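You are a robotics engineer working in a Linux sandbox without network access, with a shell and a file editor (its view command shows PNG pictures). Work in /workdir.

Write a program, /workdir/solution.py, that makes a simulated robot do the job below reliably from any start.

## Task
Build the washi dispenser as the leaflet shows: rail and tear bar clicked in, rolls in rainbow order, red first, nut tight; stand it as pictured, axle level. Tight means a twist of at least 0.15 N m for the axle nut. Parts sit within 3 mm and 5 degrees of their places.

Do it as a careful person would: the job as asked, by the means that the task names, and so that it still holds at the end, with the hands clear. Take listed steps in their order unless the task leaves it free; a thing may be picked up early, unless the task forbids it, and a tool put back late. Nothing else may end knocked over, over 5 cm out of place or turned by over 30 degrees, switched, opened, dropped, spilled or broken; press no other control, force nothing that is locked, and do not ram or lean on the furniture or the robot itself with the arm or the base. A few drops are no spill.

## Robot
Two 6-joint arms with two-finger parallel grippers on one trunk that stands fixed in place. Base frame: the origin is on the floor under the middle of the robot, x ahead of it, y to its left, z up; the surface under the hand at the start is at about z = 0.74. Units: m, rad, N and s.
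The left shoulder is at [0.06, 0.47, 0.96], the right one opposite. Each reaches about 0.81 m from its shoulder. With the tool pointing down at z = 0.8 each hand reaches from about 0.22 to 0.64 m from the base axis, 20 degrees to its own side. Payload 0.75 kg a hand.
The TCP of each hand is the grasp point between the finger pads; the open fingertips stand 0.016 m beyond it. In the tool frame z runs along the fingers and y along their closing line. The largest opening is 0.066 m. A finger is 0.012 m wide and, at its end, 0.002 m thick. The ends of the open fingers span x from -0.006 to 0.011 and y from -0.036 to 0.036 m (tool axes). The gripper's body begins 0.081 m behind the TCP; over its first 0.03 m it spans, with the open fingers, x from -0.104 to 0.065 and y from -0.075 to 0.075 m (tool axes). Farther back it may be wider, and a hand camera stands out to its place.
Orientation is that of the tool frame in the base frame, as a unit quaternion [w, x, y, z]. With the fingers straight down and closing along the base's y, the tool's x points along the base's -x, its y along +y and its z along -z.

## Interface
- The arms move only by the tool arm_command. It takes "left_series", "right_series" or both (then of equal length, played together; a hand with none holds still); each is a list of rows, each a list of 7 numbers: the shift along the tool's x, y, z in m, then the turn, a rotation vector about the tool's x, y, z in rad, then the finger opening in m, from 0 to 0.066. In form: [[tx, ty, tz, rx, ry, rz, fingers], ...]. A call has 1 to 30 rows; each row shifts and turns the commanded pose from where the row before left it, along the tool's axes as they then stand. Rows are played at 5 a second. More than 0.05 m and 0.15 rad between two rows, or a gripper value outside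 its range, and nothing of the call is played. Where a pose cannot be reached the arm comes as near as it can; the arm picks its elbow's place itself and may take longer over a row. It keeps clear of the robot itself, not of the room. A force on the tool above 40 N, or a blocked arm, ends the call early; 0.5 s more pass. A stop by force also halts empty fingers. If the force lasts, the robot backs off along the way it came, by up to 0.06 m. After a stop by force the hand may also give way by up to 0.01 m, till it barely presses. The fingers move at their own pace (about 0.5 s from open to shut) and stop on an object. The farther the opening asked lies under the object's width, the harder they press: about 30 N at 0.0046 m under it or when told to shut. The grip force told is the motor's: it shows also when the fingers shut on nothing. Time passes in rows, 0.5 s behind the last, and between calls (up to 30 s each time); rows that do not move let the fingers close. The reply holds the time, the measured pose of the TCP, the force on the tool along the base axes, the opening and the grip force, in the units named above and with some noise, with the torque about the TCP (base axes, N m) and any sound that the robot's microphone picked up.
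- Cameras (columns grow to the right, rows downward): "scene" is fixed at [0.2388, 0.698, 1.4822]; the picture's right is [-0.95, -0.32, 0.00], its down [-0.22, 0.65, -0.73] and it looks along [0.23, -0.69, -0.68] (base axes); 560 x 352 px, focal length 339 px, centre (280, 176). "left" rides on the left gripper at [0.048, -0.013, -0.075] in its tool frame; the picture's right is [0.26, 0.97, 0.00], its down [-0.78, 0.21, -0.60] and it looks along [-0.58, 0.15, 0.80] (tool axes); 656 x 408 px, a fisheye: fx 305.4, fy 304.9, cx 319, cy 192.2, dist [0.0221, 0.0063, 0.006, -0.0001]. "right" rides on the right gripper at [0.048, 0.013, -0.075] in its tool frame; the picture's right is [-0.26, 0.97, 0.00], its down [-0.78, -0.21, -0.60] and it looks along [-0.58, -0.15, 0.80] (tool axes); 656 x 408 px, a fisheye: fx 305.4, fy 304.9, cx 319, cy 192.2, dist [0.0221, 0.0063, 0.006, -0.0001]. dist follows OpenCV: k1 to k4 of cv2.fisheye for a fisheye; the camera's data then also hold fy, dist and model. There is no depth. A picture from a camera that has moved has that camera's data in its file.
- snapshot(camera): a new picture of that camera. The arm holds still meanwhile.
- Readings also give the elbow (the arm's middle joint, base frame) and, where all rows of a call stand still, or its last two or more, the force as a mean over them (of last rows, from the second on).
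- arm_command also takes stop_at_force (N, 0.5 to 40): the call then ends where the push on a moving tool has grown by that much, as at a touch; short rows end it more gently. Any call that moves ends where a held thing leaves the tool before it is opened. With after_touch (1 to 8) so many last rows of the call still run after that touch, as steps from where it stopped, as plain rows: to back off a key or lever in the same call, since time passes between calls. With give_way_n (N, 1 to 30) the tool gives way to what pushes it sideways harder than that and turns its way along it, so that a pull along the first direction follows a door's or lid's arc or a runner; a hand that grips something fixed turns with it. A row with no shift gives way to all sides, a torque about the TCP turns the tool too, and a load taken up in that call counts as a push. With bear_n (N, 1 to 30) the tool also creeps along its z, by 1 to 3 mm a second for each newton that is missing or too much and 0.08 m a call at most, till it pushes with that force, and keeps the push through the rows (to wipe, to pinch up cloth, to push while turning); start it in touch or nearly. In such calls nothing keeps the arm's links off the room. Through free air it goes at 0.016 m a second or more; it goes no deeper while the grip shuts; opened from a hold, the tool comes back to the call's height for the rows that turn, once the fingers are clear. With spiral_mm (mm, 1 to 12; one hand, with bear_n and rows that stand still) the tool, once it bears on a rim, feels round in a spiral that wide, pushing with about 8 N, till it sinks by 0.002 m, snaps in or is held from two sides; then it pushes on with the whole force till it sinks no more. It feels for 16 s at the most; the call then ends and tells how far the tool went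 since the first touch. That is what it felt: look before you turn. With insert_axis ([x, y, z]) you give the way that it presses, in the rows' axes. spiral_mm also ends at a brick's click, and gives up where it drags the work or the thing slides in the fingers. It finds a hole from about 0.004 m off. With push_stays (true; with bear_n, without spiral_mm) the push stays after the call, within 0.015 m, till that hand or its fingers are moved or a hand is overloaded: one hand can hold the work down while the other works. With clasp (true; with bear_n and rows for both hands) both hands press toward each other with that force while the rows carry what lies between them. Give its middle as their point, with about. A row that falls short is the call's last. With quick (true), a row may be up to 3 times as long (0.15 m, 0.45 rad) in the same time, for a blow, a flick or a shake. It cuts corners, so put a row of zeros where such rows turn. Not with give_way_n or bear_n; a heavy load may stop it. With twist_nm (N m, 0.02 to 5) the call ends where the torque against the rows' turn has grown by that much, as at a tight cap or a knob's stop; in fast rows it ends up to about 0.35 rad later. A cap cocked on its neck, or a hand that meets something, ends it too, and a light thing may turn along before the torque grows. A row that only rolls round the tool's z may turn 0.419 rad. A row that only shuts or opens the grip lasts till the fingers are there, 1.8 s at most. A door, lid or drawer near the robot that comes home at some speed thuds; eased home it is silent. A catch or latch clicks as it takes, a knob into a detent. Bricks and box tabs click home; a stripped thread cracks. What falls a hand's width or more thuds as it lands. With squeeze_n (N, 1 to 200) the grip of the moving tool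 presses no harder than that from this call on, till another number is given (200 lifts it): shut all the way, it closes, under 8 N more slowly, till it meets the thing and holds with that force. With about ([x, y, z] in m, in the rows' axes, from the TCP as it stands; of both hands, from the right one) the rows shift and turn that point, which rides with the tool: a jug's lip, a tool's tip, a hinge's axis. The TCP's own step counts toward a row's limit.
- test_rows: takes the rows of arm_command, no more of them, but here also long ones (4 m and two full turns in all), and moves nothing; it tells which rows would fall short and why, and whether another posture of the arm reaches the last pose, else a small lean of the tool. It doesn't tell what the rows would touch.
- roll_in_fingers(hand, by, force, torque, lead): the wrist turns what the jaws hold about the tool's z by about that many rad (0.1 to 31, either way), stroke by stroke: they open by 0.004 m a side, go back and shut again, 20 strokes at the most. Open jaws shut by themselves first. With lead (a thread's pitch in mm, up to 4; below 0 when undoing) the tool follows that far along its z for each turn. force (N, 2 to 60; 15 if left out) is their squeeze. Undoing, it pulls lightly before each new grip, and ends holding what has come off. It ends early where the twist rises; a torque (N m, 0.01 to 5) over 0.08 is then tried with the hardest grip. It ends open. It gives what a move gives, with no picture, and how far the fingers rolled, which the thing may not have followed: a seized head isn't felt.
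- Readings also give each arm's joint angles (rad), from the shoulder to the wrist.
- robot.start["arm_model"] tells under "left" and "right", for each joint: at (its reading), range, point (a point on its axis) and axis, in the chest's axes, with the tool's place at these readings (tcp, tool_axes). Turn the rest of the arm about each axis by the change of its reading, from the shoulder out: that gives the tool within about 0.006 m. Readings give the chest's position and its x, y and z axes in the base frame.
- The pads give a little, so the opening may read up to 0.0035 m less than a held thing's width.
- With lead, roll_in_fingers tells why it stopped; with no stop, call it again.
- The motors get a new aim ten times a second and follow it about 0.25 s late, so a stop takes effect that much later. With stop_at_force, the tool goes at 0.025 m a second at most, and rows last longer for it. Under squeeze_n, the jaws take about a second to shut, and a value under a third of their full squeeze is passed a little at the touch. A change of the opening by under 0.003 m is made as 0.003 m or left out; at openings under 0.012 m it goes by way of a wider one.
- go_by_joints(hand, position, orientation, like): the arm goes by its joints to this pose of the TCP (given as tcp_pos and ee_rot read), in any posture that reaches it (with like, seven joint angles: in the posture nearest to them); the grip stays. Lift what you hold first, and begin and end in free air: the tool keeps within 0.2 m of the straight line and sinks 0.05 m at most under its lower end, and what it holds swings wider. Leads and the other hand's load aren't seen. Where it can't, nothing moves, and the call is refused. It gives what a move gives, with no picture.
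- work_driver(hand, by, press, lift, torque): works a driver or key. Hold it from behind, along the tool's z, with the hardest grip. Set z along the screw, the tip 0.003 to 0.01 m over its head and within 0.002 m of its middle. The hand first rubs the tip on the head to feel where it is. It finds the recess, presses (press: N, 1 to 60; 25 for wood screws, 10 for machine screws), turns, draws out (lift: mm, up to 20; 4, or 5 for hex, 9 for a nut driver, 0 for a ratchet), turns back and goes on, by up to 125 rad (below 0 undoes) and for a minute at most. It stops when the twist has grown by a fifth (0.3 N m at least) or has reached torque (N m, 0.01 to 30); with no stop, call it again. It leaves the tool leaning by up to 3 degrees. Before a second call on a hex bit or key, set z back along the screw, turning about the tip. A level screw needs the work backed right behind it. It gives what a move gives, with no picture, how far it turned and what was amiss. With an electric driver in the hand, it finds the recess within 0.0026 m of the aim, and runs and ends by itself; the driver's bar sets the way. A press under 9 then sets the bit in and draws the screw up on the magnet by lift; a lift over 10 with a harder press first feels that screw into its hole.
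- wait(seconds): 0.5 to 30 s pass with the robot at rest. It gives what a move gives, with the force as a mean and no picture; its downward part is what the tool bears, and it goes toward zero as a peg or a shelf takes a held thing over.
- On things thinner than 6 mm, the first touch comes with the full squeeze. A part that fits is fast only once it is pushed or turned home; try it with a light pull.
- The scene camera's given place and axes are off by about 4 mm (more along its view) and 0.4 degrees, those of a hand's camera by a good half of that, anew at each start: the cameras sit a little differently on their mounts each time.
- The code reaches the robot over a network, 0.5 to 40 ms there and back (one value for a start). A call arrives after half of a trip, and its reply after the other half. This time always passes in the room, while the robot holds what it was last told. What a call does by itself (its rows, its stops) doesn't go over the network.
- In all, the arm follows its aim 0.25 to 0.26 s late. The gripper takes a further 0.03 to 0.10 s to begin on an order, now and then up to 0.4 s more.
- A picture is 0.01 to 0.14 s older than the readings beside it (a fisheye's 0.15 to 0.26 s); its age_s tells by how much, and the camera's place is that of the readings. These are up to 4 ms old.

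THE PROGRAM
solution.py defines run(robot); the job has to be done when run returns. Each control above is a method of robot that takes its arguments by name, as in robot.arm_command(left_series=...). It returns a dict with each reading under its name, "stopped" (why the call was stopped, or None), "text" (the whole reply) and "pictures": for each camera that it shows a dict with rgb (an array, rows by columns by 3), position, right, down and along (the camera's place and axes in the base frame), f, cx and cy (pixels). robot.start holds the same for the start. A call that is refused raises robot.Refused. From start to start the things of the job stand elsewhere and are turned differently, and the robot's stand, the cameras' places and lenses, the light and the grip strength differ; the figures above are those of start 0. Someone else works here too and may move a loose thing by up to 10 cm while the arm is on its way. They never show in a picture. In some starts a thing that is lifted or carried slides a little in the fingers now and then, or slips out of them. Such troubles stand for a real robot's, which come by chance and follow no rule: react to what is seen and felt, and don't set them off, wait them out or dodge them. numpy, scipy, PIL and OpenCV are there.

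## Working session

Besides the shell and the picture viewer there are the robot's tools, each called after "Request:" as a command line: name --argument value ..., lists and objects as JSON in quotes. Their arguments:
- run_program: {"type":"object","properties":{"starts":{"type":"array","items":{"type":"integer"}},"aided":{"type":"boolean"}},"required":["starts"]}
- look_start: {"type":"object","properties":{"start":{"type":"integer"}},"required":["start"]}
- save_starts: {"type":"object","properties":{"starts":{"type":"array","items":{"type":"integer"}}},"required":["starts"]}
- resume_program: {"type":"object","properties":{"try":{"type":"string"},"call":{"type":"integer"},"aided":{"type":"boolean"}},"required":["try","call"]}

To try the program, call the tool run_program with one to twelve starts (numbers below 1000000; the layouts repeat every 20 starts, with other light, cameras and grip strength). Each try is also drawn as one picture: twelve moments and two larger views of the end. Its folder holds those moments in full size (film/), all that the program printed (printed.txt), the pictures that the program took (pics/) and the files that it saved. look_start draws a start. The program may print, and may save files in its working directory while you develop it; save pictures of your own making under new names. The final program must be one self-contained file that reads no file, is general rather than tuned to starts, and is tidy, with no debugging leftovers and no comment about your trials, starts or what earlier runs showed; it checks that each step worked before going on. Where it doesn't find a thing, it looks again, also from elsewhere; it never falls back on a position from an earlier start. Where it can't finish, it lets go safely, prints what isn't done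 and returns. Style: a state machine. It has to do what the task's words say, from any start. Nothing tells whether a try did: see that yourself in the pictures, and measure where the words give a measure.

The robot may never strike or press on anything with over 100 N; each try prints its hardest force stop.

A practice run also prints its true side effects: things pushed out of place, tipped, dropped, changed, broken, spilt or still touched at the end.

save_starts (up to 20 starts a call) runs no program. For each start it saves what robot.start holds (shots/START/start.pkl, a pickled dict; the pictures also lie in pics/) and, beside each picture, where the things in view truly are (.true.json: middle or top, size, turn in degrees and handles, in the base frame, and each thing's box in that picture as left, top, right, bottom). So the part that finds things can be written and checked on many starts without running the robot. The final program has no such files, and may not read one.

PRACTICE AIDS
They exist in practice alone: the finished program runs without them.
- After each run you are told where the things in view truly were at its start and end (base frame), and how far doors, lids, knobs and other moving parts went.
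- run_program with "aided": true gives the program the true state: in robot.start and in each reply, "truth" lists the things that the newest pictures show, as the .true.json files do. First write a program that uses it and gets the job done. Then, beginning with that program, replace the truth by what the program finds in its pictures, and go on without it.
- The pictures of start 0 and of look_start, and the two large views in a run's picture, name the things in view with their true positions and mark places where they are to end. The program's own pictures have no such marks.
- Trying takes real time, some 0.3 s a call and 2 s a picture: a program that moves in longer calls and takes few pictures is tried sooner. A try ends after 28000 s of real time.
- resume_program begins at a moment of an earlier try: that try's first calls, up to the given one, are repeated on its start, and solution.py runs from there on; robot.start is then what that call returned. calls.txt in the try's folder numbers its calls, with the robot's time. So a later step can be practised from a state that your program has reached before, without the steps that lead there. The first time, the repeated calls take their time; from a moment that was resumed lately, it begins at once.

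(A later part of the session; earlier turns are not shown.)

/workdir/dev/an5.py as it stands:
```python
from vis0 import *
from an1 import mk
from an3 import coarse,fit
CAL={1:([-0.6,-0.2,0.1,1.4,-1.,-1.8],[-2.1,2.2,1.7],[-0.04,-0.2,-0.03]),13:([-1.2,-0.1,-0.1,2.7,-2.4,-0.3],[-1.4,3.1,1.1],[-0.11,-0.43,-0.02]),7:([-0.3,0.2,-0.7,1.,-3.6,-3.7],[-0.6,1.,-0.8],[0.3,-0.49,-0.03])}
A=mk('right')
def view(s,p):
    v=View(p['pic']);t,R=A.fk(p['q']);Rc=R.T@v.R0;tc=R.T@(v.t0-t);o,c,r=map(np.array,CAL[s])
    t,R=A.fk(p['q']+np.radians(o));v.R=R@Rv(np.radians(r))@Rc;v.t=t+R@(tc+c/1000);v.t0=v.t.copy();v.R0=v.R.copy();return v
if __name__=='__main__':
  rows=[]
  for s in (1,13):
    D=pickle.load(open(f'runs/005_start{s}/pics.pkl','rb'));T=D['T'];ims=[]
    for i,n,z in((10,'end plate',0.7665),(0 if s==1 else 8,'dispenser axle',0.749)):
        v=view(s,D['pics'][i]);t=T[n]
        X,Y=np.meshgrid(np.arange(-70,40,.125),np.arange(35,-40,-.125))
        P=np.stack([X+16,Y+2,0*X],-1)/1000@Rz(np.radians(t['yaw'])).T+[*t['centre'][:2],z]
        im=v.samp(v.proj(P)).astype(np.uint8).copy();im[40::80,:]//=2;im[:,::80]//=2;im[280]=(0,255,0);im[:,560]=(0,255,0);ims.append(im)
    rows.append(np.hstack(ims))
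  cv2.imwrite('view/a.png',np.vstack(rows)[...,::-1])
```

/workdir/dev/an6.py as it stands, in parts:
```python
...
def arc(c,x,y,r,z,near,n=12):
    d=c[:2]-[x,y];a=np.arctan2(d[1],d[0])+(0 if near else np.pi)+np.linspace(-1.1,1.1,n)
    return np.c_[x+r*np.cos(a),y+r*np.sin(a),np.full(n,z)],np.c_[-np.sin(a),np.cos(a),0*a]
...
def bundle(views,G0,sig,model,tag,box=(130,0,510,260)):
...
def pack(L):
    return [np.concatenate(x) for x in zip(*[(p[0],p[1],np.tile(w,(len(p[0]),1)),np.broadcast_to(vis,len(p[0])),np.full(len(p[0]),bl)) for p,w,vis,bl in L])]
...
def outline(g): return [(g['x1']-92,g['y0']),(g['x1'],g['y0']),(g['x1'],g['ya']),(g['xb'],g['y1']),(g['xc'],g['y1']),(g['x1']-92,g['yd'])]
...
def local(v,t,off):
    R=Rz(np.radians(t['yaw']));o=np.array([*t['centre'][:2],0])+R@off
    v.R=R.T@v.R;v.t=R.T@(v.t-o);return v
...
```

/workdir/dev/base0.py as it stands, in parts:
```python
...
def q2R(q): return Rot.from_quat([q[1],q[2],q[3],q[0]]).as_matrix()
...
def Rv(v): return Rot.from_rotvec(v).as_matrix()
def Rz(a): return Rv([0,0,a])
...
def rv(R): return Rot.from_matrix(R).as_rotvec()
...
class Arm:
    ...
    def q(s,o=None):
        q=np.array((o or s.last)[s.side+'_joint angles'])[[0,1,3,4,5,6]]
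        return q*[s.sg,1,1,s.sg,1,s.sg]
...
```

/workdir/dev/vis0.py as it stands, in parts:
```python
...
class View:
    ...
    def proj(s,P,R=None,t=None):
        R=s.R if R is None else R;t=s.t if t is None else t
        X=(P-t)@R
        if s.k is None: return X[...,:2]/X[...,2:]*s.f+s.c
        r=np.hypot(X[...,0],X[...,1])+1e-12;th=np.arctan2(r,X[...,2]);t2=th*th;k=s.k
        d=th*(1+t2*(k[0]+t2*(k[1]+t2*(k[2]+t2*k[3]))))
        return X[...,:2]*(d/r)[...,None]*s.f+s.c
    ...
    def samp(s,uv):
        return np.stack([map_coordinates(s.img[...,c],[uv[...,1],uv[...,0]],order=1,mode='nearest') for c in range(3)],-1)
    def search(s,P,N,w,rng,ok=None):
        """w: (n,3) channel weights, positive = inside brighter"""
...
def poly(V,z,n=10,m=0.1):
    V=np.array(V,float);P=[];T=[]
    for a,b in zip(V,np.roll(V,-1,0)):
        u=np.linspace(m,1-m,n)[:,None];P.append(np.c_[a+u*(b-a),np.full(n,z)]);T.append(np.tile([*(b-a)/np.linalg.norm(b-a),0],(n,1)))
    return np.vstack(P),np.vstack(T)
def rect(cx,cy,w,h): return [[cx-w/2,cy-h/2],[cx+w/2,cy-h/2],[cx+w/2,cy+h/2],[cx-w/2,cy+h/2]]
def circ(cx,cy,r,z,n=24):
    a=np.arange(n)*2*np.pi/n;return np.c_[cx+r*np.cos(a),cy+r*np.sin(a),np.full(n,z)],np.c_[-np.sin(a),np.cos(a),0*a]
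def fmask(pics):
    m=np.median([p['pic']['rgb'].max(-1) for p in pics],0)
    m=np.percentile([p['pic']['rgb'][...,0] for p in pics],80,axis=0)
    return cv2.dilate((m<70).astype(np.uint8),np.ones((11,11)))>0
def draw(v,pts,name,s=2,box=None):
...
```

View /workdir/view/a.png

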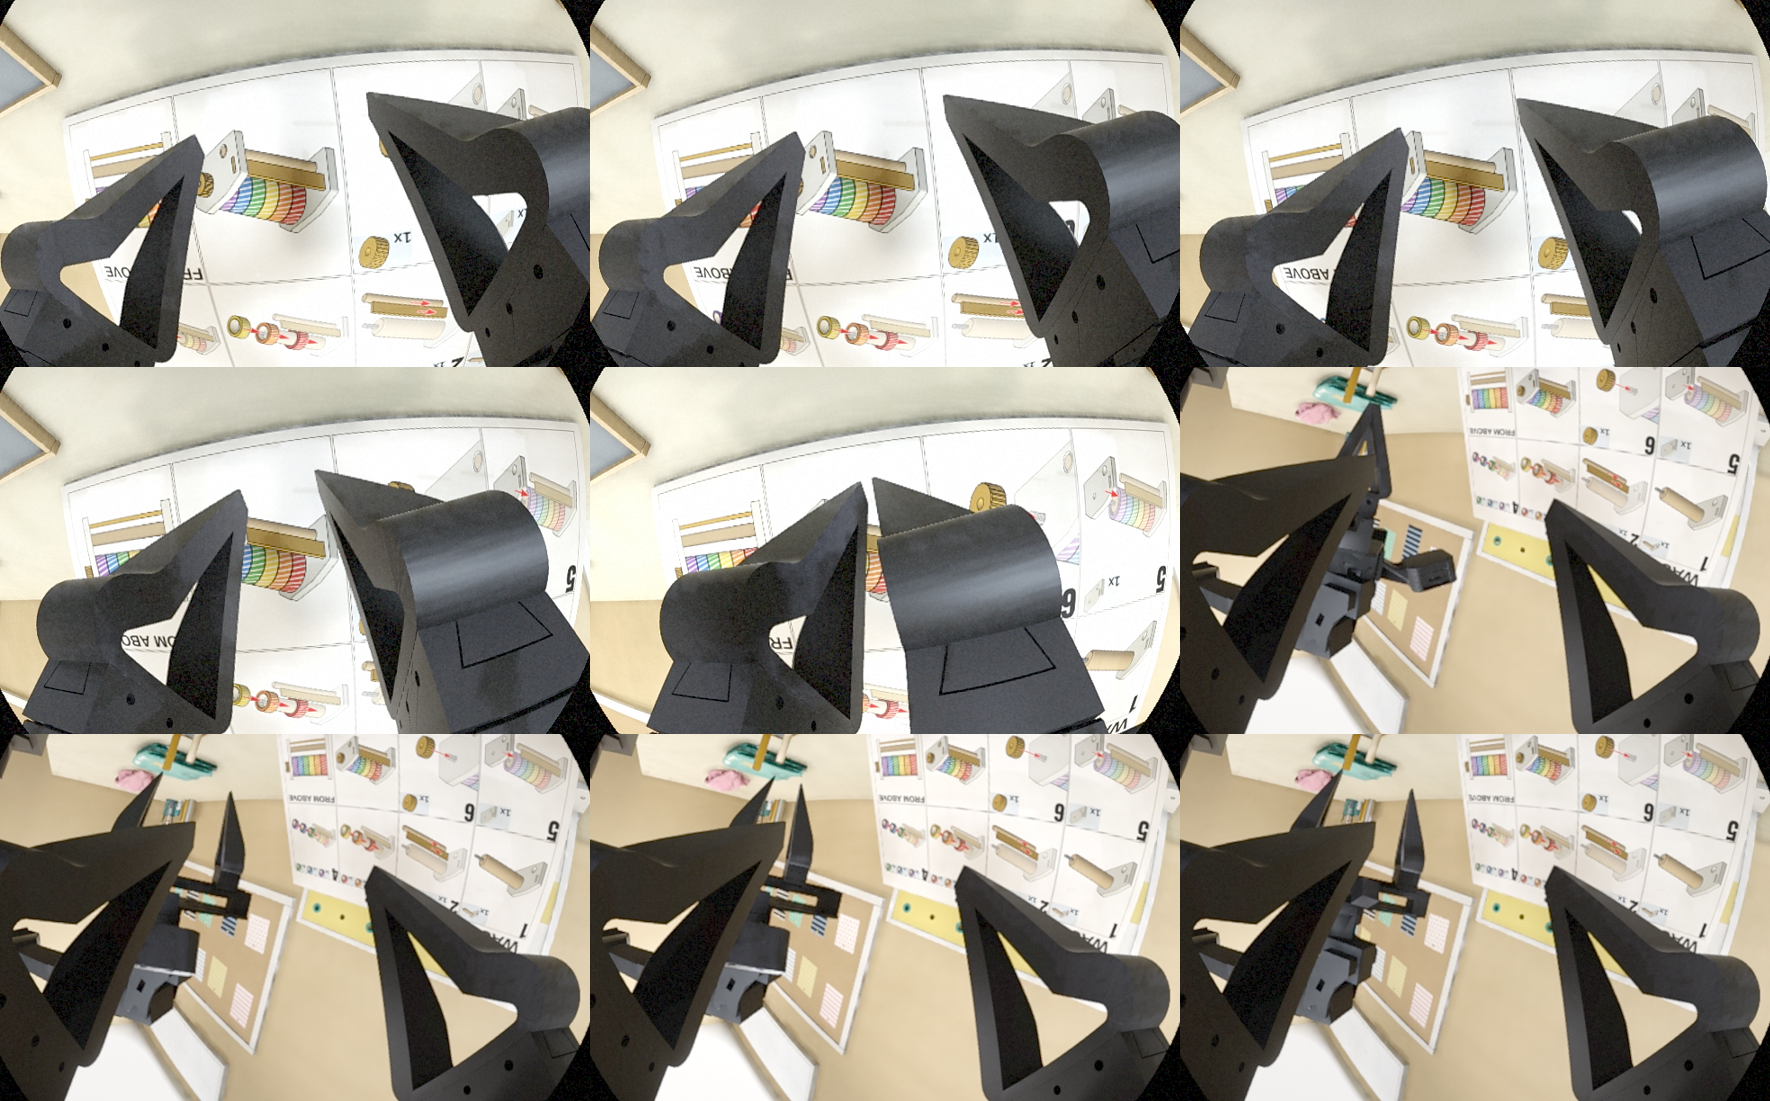

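```bash
cd /workdir; cat > dev/an7.py <<'E'
from vis0 import *
from an1 import mk
def nominal():
    M={}
    for side in('left','right'):
        Rs=[];ts=[]
        for s in range(20):
            d=pickle.load(open(f'shots/{s}/start.pkl','rb'));m=d['arm_model'][side];v=View(d['pictures'][side])
            R=np.array(m['tool_axes']).T;p=np.array(d[side+'_tcp_pos'])
            Rs.append(rv(R.T@v.R0));ts.append(R.T@(v.t0-p))
        M[side]=(Rv(np.mean(Rs,0)),np.mean(ts,0))
        if __name__=='__main__': print(side,np.mean(Rs,0).round(5).tolist(),np.std(Rs,0),np.mean(ts,0).round(5).tolist(),np.std(ts,0))
    return M
M=nominal()
def toolview(pic,side):
    v=View(pic);v.R,v.t=M[side];v.t0=v.t.copy();return v
if __name__=='__main__':
  print({(p['f'],p['fy'],p['cx'],p['cy'],tuple(p['dist'])) for s in range(20) for c,p in pickle.load(open(f'shots/{s}/start.pkl','rb'))['pictures'].items() if c!='scene'})
  P=pickle.load(open('runs/007_start36/pics.pkl','rb'))['pics'];ims=[]
  for i,sg in((0,-1),(3,-1),(6,1)):
    v=toolview(P[i]['pic'],P[i]['side'])
    X,Z=np.meshgrid(np.arange(-40,50,1/6),np.arange(30,-90,-1/6))
    Q=np.stack([X,0*X+sg*P[i]['g']*500,Z],-1)/1000
    im=(255*(v.samp(v.proj(Q))/255)**.5).astype(np.uint8).copy();im[::60,:]//=2;im[:,::60]//=2;im[180]=(0,255,0);im[:,240]=(0,255,0);ims.append(im)
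  cv2.imwrite('view/a.png',np.hstack(ims)[...,::-1])
E
python3 dev/an7.py
```

```text
left [-0.54384, -0.41825, 1.26399] [0.001  0.0011 0.0007] [0.04761, -0.01274, -0.07441] [0.0004 0.0003 0.0002]
right [-0.44822, -0.58217, 1.759] [0.0009 0.0011 0.0007] [0.04773, 0.01247, -0.07543] [0.0004 0.0003 0.0002]
{(305.4, 304.9, 319.0, 192.2, (np.float64(0.0221), np.float64(0.0063), np.float64(0.006), np.float64(-0.0001)))}
```

View /workdir/view/a.png

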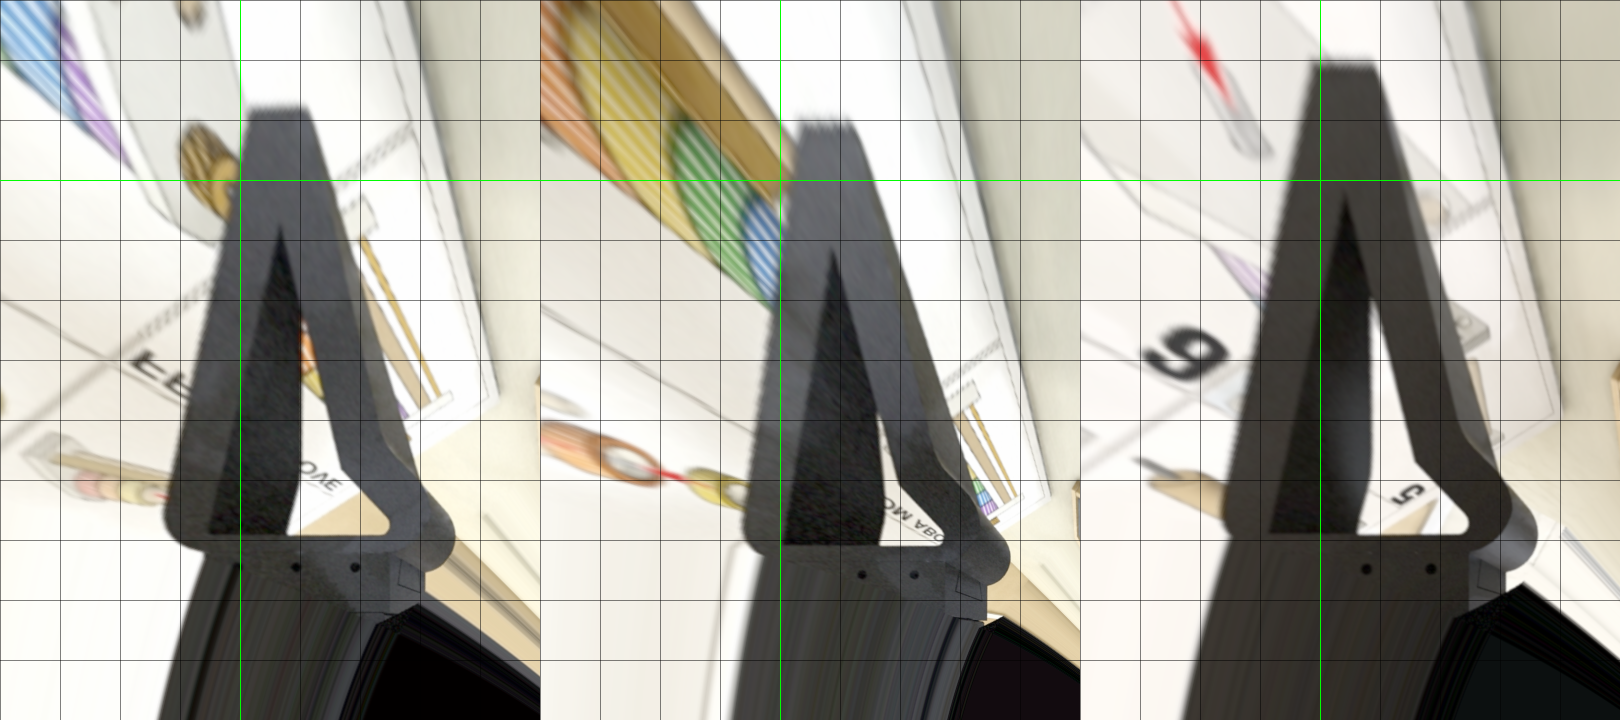

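```bash
cd /workdir; cat > dev/an8.py <<'E'
from an7 import *
for r in ('007_start16','007_start36'):
    P=pickle.load(open(f'runs/{r}/pics.pkl','rb'))['pics']
    for side in('left','right'):
        X=[]
        for p in P:
            if p['side']!=side: continue
            v=View(p['pic']);R=q2R(p['o'][side+'_ee_rot']);X.append(np.r_[rv(R.T@v.R0),R.T@(v.t0-p['o'][side+'_tcp_pos'])])
        print(r,side,np.mean(X,0).round(5).tolist(),np.std(X,0))
for s in (1,13,7):
    D=pickle.load(open(f'runs/005_start{s}/pics.pkl','rb'))
    for side in('left','right'):
        X=[];A=mk(side)
        for p in D['pics']:
            if p['side']!=side: continue
            o=[l[2] for l in D['log'][side] if np.allclose(A.q(l[2]),p['q'])][0]
            v=View(p['pic']);R=q2R(o[side+'_ee_rot']);X.append(np.r_[rv(R.T@v.R0),R.T@(v.t0-o[side+'_tcp_pos'])])
        print(s,side,np.mean(X,0).round(5).tolist(),np.std(X,0))
E
python3 dev/an8.py
```

```text
007_start16 left [-0.54399, -0.41988, 1.26448, 0.04775, -0.01232, -0.07412] [0.0006 0.0005 0.0009 0.0003 0.0003 0.0002]
007_start16 right [-0.44799, -0.58325, 1.75918, 0.04692, 0.01223, -0.07528] [0.001  0.0004 0.0002 0.0001 0.0001 0.0002]
007_start36 left [-0.54319, -0.41804, 1.26406, 0.0477, -0.01222, -0.07462] [0.0006 0.0009 0.0006 0.0003 0.0002 0.0002]
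007_start36 right [-0.44786, -0.58244, 1.75873, 0.04715, 0.01262, -0.07518] [0.0004 0.0009 0.0008 0.0002 0.0001 0.0001]
1 left [-0.54408, -0.41936, 1.26384, 0.04766, -0.01221, -0.07453] [0.001  0.0009 0.0009 0.0003 0.0002 0.0002]
1 right [-0.44832, -0.58312, 1.7587, 0.0474, 0.01271, -0.07535] [0.0011 0.001  0.0008 0.0003 0.0003 0.0002]
13 left [-0.54429, -0.4174, 1.26293, 0.04753, -0.01234, -0.07456] [0.0009 0.0008 0.0009 0.0003 0.0002 0.0001]
13 right [-0.44892, -0.58144, 1.75816, 0.04742, 0.01252, -0.07533] [0.0011 0.0011 0.001  0.0003 0.0003 0.0002]
7 left [-0.54406, -0.41798, 1.26432, 0.04791, -0.01318, -0.07425] [0.0012 0.0009 0.0008 0.0004 0.0002 0.0002]
7 right [-0.44861, -0.58205, 1.759, 0.04814, 0.01267, -0.07535] [0.001  0.0011 0.0007 0.0004 0.0004 0.0003]
```

```bash
cd /workdir; cat > dev/an9.py <<'E'
from an7 import *
groups=[]
for s in range(20):
    d=pickle.load(open(f'shots/{s}/start.pkl','rb'))
    for side in('left','right'): groups.append([(toolview(d['pictures'][side],side),66)])
for r in('007_start16','007_start36'):
    P=pickle.load(open(f'runs/{r}/pics.pkl','rb'))['pics']
    for side in('left','right'): groups.append([(toolview(p['pic'],side),p['g']*1000) for p in P if p['side']==side and p['tag']=='finger'])
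G=dict(zt=16,xa=-2.5,xb=7.5,xc=-12,xe=7.5,xf=22,ye=2,yf=18,y0=0,y1=0,xd=22)
def seg(a,b,n,u0=.08,u1=.92):
    a=np.array(a,float);b=np.array(b,float);return a+np.linspace(u0,u1,n)[:,None]*(b-a),np.tile((b-a)/np.linalg.norm(b-a),(n,1))
def model(g,w,cy):
    P=[];T=[]
    for s in(-1,1):
        h=w/2;near=s*cy>0
        L=[seg((g['xc'],s*(h+g['y1']),-40),(g['xa'],s*(h+g['y0']),g['zt']),14)]
        if not near or w>50: L.append(seg((g['xa'],s*(h+g['y0']),g['zt']),(g['xb'],s*(h+g['y0']),g['zt']),5,.25,.75))
        if near and w<40: L=[seg((g['xd'],s*(h+g['y1']),-40),(g['xb'],s*(h+g['y0']),g['zt']),14)] if w<20 else []
        if near or w<30: L.append(seg((g['xe'],s*(h+g['ye']),g['zt']),(g['xf'],s*(h+g['yf']),-40),14,.05,.7))
        for p,t in L: P.append(p);T.append(t*s)
    return np.vstack(P)/1000,np.vstack(T)
keys=list(G);X=np.zeros((len(groups),6));G0=dict(G)
sig=np.r_[[2]*3,[0.25]*3]
def pose(v,x): return Rv(np.radians(x[3:]))@M['left' if v.t0[1]<0 else 'right'][0],v.t0+x[:3]/1000
from scipy.sparse import lil_matrix
for rng in(22,16,10,6,3,2,2):
    Ms=[]
    for gr,x in zip(groups,X):
        m=[]
        for v,w in gr:
            v.R,v.t=pose(v,x);P,T=model(G,w,v.t0[1])
            uv=v.proj(P[:1]);t=v.proj(P[:1]+T[:1]*1e-4)-uv
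            img=v.img
            if rng>5: v.img=np.minimum(img,50)
            m.append(v.search(P,-T,np.tile([-1,0,0],(len(P),1)),rng));v.img=img
        Ms.append(m)
    def parts(z):
        g={k:z[i] for i,k in enumerate(keys)};out=[]
        for gr,x,m in zip(groups,z[len(keys):].reshape(-1,6),Ms):
            out.append(np.concatenate([((v.proj(model(g,w,v.t0[1])[0],*pose(v,x))-a)*n).sum(1)[ok] for (v,w),(a,n,ok) in zip(gr,m)]+[x/sig*rng/8]))
        return out+[np.array([(g[k]-G0[k])/3*rng/8 for k in keys])]
    z=np.r_[[G[k] for k in keys],X.ravel()];L=[len(p) for p in parts(z)];S=lil_matrix((sum(L),len(z)));S[:,:len(keys)]=1;o=0
    for j,l in enumerate(L[:-1]): S[o:o+l,len(keys)+6*j:len(keys)+6*j+6]=1;o+=l
    r=least_squares(lambda z:np.concatenate(parts(z)),z,loss='cauchy',f_scale=rng/4,jac_sparsity=S,max_nfev=25,x_scale='jac')
    G={k:r.x[i] for i,k in enumerate(keys)};X=r.x[len(keys):].reshape(-1,6)
    print(rng,len(r.fun),np.median(abs(r.fun)),{k:round(float(v),2) for k,v in G.items()},X.mean(0),X.std(0))
print(X[-4:]);print(X[[2,3,26,27,14,15]])
ims=[draw(v,[(v.proj(model(G,w,v.t0[1])[0]),(0,255,0))],None,1) for v,w in (groups[-1][0],groups[-1][4],groups[-2][2],groups[3][0])]
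cv2.imwrite('view/a.png',np.vstack([np.hstack(ims[:2]),np.hstack(ims[2:])])[...,::-1])
E
time OMP_NUM_THREADS=1 python3 dev/an9.py
```

```text
22 3443 0.6768716527189269 {'zt': 16.4, 'xa': -1.0, 'xb': 8.52, 'xc': -13.23, 'xe': 7.49, 'xf': 21.82, 'ye': 2.37, 'yf': 20.21, 'y0': 0.79, 'y1': 2.11, 'xd': 17.45} [-0.2961  0.4093 -0.0302 -0.1154  0.0431 -0.076 ] [2.0039 0.9681 2.4152 0.3301 0.1819 0.2542]
16 3506 0.4304185701921921 {'zt': 16.38, 'xa': -1.13, 'xb': 10.1, 'xc': -15.38, 'xe': 7.54, 'xf': 21.49, 'ye': 2.6, 'yf': 21.24, 'y0': 0.89, 'y1': 3.38, 'xd': 11.31} [-0.0485  0.4543 -0.5667 -0.1148  0.0039 -0.0597] [2.0692 1.026  2.6726 0.3932 0.1319 0.2369]
10 3505 0.32135762165686055 {'zt': 16.43, 'xa': -1.21, 'xb': 12.09, 'xc': -16.27, 'xe': 7.63, 'xf': 21.32, 'ye': 2.59, 'yf': 21.78, 'y0': 0.92, 'y1': 3.84, 'xd': 8.69} [ 0.0485  0.491  -0.6849 -0.1095 -0.0244 -0.0497] [2.1001 1.0689 2.6847 0.404  0.1234 0.225 ]
6 3401 0.278613974488691 {'zt': 16.49, 'xa': -1.24, 'xb': 14.46, 'xc': -16.82, 'xe': 7.69, 'xf': 21.08, 'ye': 2.49, 'yf': 22.46, 'y0': 0.93, 'y1': 4.1, 'xd': 11.14} [ 0.0958  0.5167 -0.711  -0.1083 -0.0541 -0.0409] [2.1064 1.1002 2.6745 0.4095 0.1296 0.2183]
3 3402 1.4739680918834273 {'zt': 16.49, 'xa': -1.24, 'xb': 14.46, 'xc': -16.82, 'xe': 7.69, 'xf': 21.08, 'ye': 2.49, 'yf': 22.46, 'y0': 0.93, 'y1': 4.1, 'xd': 11.14} [ 0.0933  0.5167 -0.7811 -0.0913 -0.0541 -0.0409] [2.0997 1.1002 2.7934 0.3824 0.1296 0.2183]
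2 3084 1.388643684135698 {'zt': 16.49, 'xa': -1.24, 'xb': 14.46, 'xc': -16.82, 'xe': 7.69, 'xf': 21.08, 'ye': 2.49, 'yf': 22.46, 'y0': 0.93, 'y1': 4.1, 'xd': 11.14} [ 0.0927  0.5167 -0.7811 -0.0849 -0.0541 -0.0409] [2.0981 1.1002 2.7934 0.3501 0.1296 0.2183]
2 3043 1.3538245379689606 {'zt': 16.49, 'xa': -1.24, 'xb': 14.46, 'xc': -16.82, 'xe': 7.69, 'xf': 21.08, 'ye': 2.49, 'yf': 22.46, 'y0': 0.93, 'y1': 4.1, 'xd': 11.14} [ 0.09    0.517  -0.8101 -0.0847 -0.0543 -0.0409] [2.0926 1.1024 2.8021 0.3496 0.1297 0.2192]
[[-1.0143  0.9723  1.1562  0.0884 -0.0388 -0.0183]
 [-0.3363  1.8735  3.926  -0.0932  0.2446 -0.2567]
 [-1.8504  1.8765  1.2079 -0.4005 -0.3698 -0.3532]
 [-0.2828  0.5076 -1.0723 -0.5918  0.0282 -0.4878]]
[[-3.326   1.1043  2.4661  0.2582 -0.1117 -0.4403]
 [-1.9767  1.091   1.4278 -0.2113 -0.1555 -0.151 ]
 [ 2.8845  1.7959 -0.7989  0.194   0.0827 -0.2407]
 [-1.5191  1.523  -0.136  -1.0161 -0.2022 -0.1107]
 [ 0.1664  0.7963 -5.2585  0.1251 -0.0945 -0.0646]
 [-0.6366  0.1144 -1.4527 -0.2658 -0.2145  0.0589]]
real	0m18.349s
user	0m18.123s
sys	0m0.216s
```

View /workdir/view/a.png

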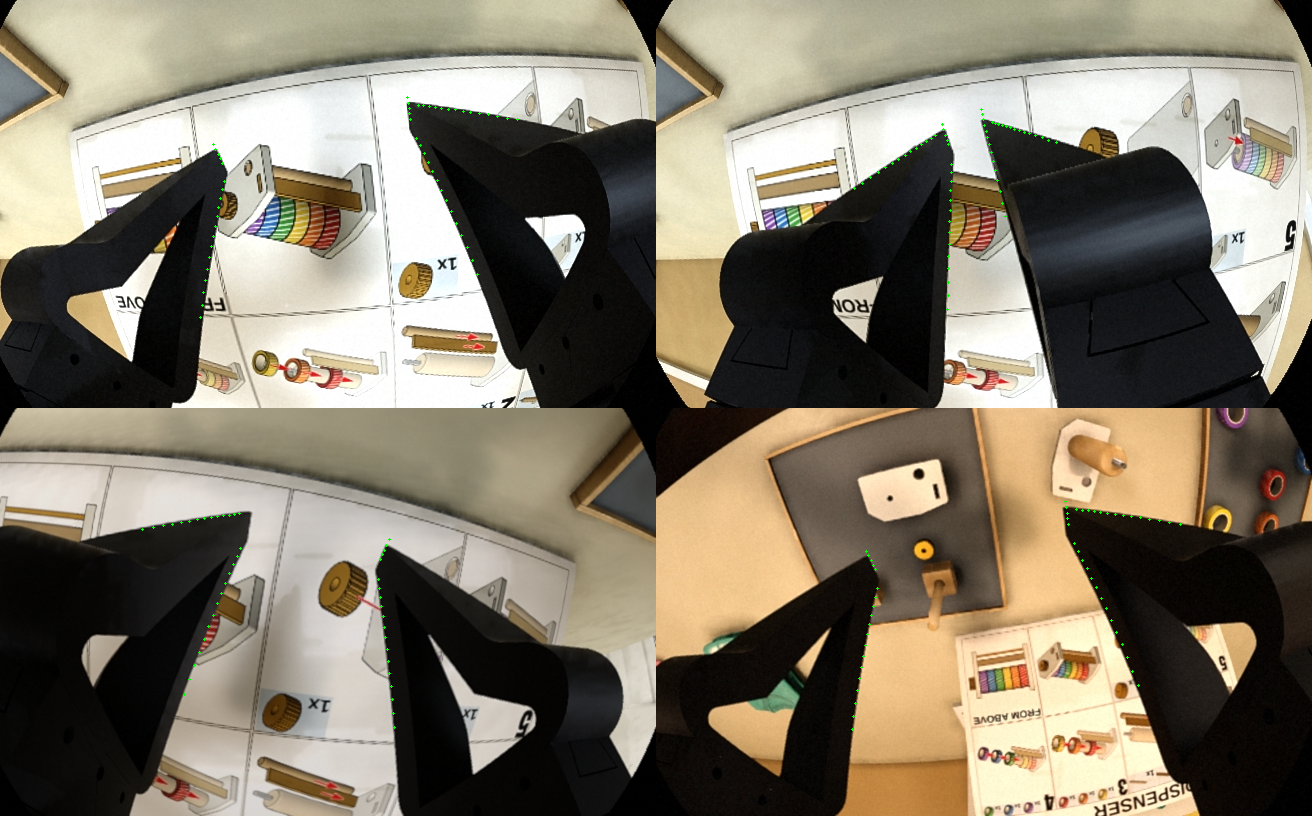

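```bash
cd /workdir; python3 - <<'E'
s=open('dev/an9.py').read()
s=s.replace("G=dict(zt=16,xa=-2.5,xb=7.5,","G=dict(dy=0,dx=0,dz=0,zt=16,xa=-2.5,xb=8.5,")
s=s.replace("P.append(p);T","P.append(p+[s*g['dx'],g['dy'],s*g['dz']]);T")
s=s.replace("(g['xb'],s*(h+g['y0']),g['zt']),5,","(g['xa']+10,s*(h+g['y0']),g['zt']),5,")
a=s.index("    z=np.r_[[G[k]");b=s.index("    print(rng,len")
s=s[:a]+'''    z=np.r_[[G[k] for k in keys],X.ravel()];K=len(keys)
    for it in range(4):
        pp=parts(z);f=np.concatenate(pp);L=np.r_[0,np.cumsum([len(p) for p in pp])];J=np.zeros((len(f),len(z)))
        for i in range(K):
            d=z*0;d[i]=1e-3;J[:,i]=(np.concatenate(parts(z+d))-f)/1e-3
        for i in range(6):
            d=z*0;d[K+i::6]=1e-3;c=(np.concatenate(parts(z+d))-f)/1e-3
            for j in range(len(groups)): J[L[j]:L[j+1],K+6*j+i]=c[L[j]:L[j+1]]
        w=1/(1+(f/(rng/4))**2)
        for j in range(len(groups)): w[L[j+1]-6:L[j+1]]=1
        w[L[-2]:]=1
        z=z-np.linalg.solve(J.T@(J*w[:,None]),J.T@(w*f))
    class r: x=z;fun=f
    G={k:r.x[i] for i,k in enumerate(keys)};X=r.x[len(keys):].reshape(-1,6)
'''+s[b:]
s=s.replace("x/sig*rng/8","x/sig*max(rng/8,0.6)").replace("(22,16,10,6,3,2,2)","(22,16,10,5,4,3,2,2)")
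open('dev/an9.py','w').write(s)
E
OMP_NUM_THREADS=1 python3 dev/an9.py | tail -12
cat > dev/an10.py <<'E'
from an6 import *
import an6
def trayb(s,side):
    D=pickle.load(open(f'runs/005_start{s}/pics.pkl','rb'));T=D['T'];mask=fmask([p for p in D['pics'] if p['side']==side])
    tr=T['dispenser parts tray' if side=='right' else 'tape tray'];R=Rz(np.radians(tr['yaw']))
    loc={n:(R.T@(np.array(t['centre'])-tr['centre']))[:2]*1000 for n,t in T.items()}
    vs=[]
    for o in pickle.load(open(f'dev/poses{s}.pkl','rb')):
        if o['side']==side and o['n']>70:
            v=View(D['pics'][o['i']]['pic']);v.R=o['R'];v.t=o['t'];local(v,tr,[0,0,0.74]);v.t0=v.t.copy();v.mask=mask;vs.append(v)
    vs=sorted(vs,key=lambda v:v.t[2])[:12]
    RED=np.array([1,0,-.3])
    if side=='right':
        g=dict(an6.G);g.update(x1=30,ya=11,yd=17,rim=4,zr=11,ex=loc['end plate'][0]+16,ey=loc['end plate'][1]+3,ez=27,ea=0,nx=loc['axle nut'][0],ny=loc['axle nut'][1],nr=12,nh=3,nz=17,b1x=-50,b1y=70,b2x=50,b2y=70,bw=36,bl=36,b2w=28,b2l=40,bz=31)
        def model(g,c,full=True):
            P,N=poly(outline(g),g['ez'],6,.13);Q=Rz(g['ea']/100)
            return pack([((P@Q.T+[g['ex'],g['ey'],0],N),W,True,1),(poly(rect(0,0,260-2*g['rim'],280-2*g['rim']),g['zr'],25,.03),-RED,True,-1),
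              (arc(c,g['nx'],g['ny'],g['nr'],g['nz'],False),RED,True,1),(circ(g['nx'],g['ny'],g['nh'],g['nz'],10),-RED,True,-1),
              (poly(rect(g['b1x'],g['b1y'],g['bw'],g['bl']),g['bz'],6),RED,True,1),(poly(rect(g['b2x'],g['b2y'],g['b2w'],g['b2l']),g['bz'],6),RED,True,1)])
        bundle(vs,g,{k:5 for k in 'rim ex ey ez ea nx ny nr nh nz b1x b1y b2x b2y bw bl b2w b2l bz'.split()},model,'tr')
    else:
        g=dict(rim=5,zr=11,ro=22,rm=16.3,ri=15,z=21,bloat=0);names=[n for n in T if 'roll' in n]
        for i,n in enumerate(names): g[f'x{i}'],g[f'y{i}']=loc[n]
        def model(g,c,full=True):
            L=[(poly(rect(0,0,260-2*g['rim'],280-2*g['rim']),g['zr'],25,.03),-RED,True,-1)]
            for i,n in enumerate(names):
                w={'red':[1,0,0],'orange':[1,0,0],'yellow':[1,0,0],'green':[0,1,0],'blue':[0,0,1],'purple':[0,0,1]}[n.split()[0]]
                L+=[(arc(c,g[f'x{i}'],g[f'y{i}'],g['ro'],g['z'],False),np.array(w,float),True,1),(circ(g[f'x{i}'],g[f'y{i}'],g['ri'],g['z'],16),-W,True,-1),(circ(g[f'x{i}'],g[f'y{i}'],g['rm'],g['z'],16),W,True,1)]
            return pack(L)
        bundle(vs,g,{k:5 for k in g if k not in('zr','bloat')},model,'tl')
for s in (1,13):
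    trayb(s,'right');trayb(s,'left')
E
OMP_NUM_THREADS=1 python3 dev/an10.py
```

```text
2 3629 0.10834180318457518 {'dy': -0.72, 'dx': 0.01, 'dz': -0.05, 'zt': 16.03, 'xa': -0.72, 'xb': 8.59, 'xc': -21.36, 'xe': 9.18, 'xf': 20.31, 'ye': 1.92, 'yf': 26.38, 'y0': 0.03, 'y1': 5.82, 'xd': 20.4} [ 0.0159  0.0013 -0.0119 -0.0293  0.0078  0.0201] [2.214  1.4968 2.5481 0.1335 0.1153 0.1059]
2 3627 0.10642965903732846 {'dy': -0.71, 'dx': 0.01, 'dz': -0.05, 'zt': 16.03, 'xa': -0.72, 'xb': 8.64, 'xc': -21.37, 'xe': 9.18, 'xf': 20.31, 'ye': 1.92, 'yf': 26.38, 'y0': 0.03, 'y1': 5.83, 'xd': 20.5} [ 0.0157  0.0013 -0.0107 -0.0303  0.008   0.0178] [2.2146 1.4984 2.5446 0.1337 0.1149 0.1048]
[[-0.7681  0.2973  0.8495  0.1422  0.0876  0.1007]
 [ 1.1238  2.5079  1.1807 -0.1656  0.1962  0.0137]
 [-2.3181  1.9671  1.2666 -0.0348  0.2834  0.08  ]
 [-0.1066  0.8986 -0.2017 -0.091  -0.0103 -0.2346]]
[[-3.3208  0.396   3.0933 -0.0024 -0.1214 -0.0179]
 [-2.2734  1.3795  2.3765  0.0085 -0.0166 -0.1422]
 [ 2.6957  0.6003  0.6051 -0.1578  0.0846 -0.1349]
 [-1.7968  2.3153  1.4191 -0.0954 -0.1396  0.042 ]
 [-0.0941 -0.2835 -4.2029 -0.1042  0.0159  0.0401]
 [-0.7027 -0.0119 -0.4183  0.1888 -0.228  -0.0812]]
tr med 0.08790453412366095 {'rim': 5.64, 'ex': -19.77, 'ey': -46.71, 'ez': 27.34, 'ea': -0.11, 'nx': -38.67, 'ny': 27.89, 'nr': 11.54, 'nh': 2.88, 'nz': 17.45, 'b1x': -49.51, 'b1y': 69.37, 'b2x': 49.86, 'b2y': 69.66, 'bw': 35.81, 'bl': 35.9, 'b2w': 30.22, 'b2l': 36.28, 'bz': 31.42}
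tl med 0.1380235498038586 {'rim': 4.18, 'ro': 22.42, 'rm': 17.34, 'ri': 14.31, 'z': 21.62, 'x0': -14.18, 'y0': 32.6, 'x1': -19.3, 'y1': 101.99, 'x2': 97.39, 'y2': 84.93, 'x3': -97.68, 'y3': -108.63, 'x4': -93.79, 'y4': -8.81, 'x5': 89.59, 'y5': -72.07}
tr med 0.08153127581579217 {'rim': 5.55, 'ex': -19.74, 'ey': -46.67, 'ez': 27.28, 'ea': -0.08, 'nx': 12.19, 'ny': 59.87, 'nr': 11.51, 'nh': 2.84, 'nz': 17.25, 'b1x': -49.58, 'b1y': 69.6, 'b2x': 50.0, 'b2y': 69.86, 'bw': 35.86, 'bl': 35.96, 'b2w': 30.23, 'b2l': 36.23, 'bz': 31.2}
tl med 0.12474871157389325 {'rim': 4.85, 'ro': 22.05, 'rm': 16.8, 'ri': 14.68, 'z': 21.25, 'x0': 13.16, 'y0': 98.49, 'x1': 74.96, 'y1': -109.66, 'x2': 91.96, 'y2': 109.24, 'x3': -30.99, 'y3': -96.7, 'x4': -93.12, 'y4': -9.43, 'x5': 75.05, 'y5': -30.61}
```

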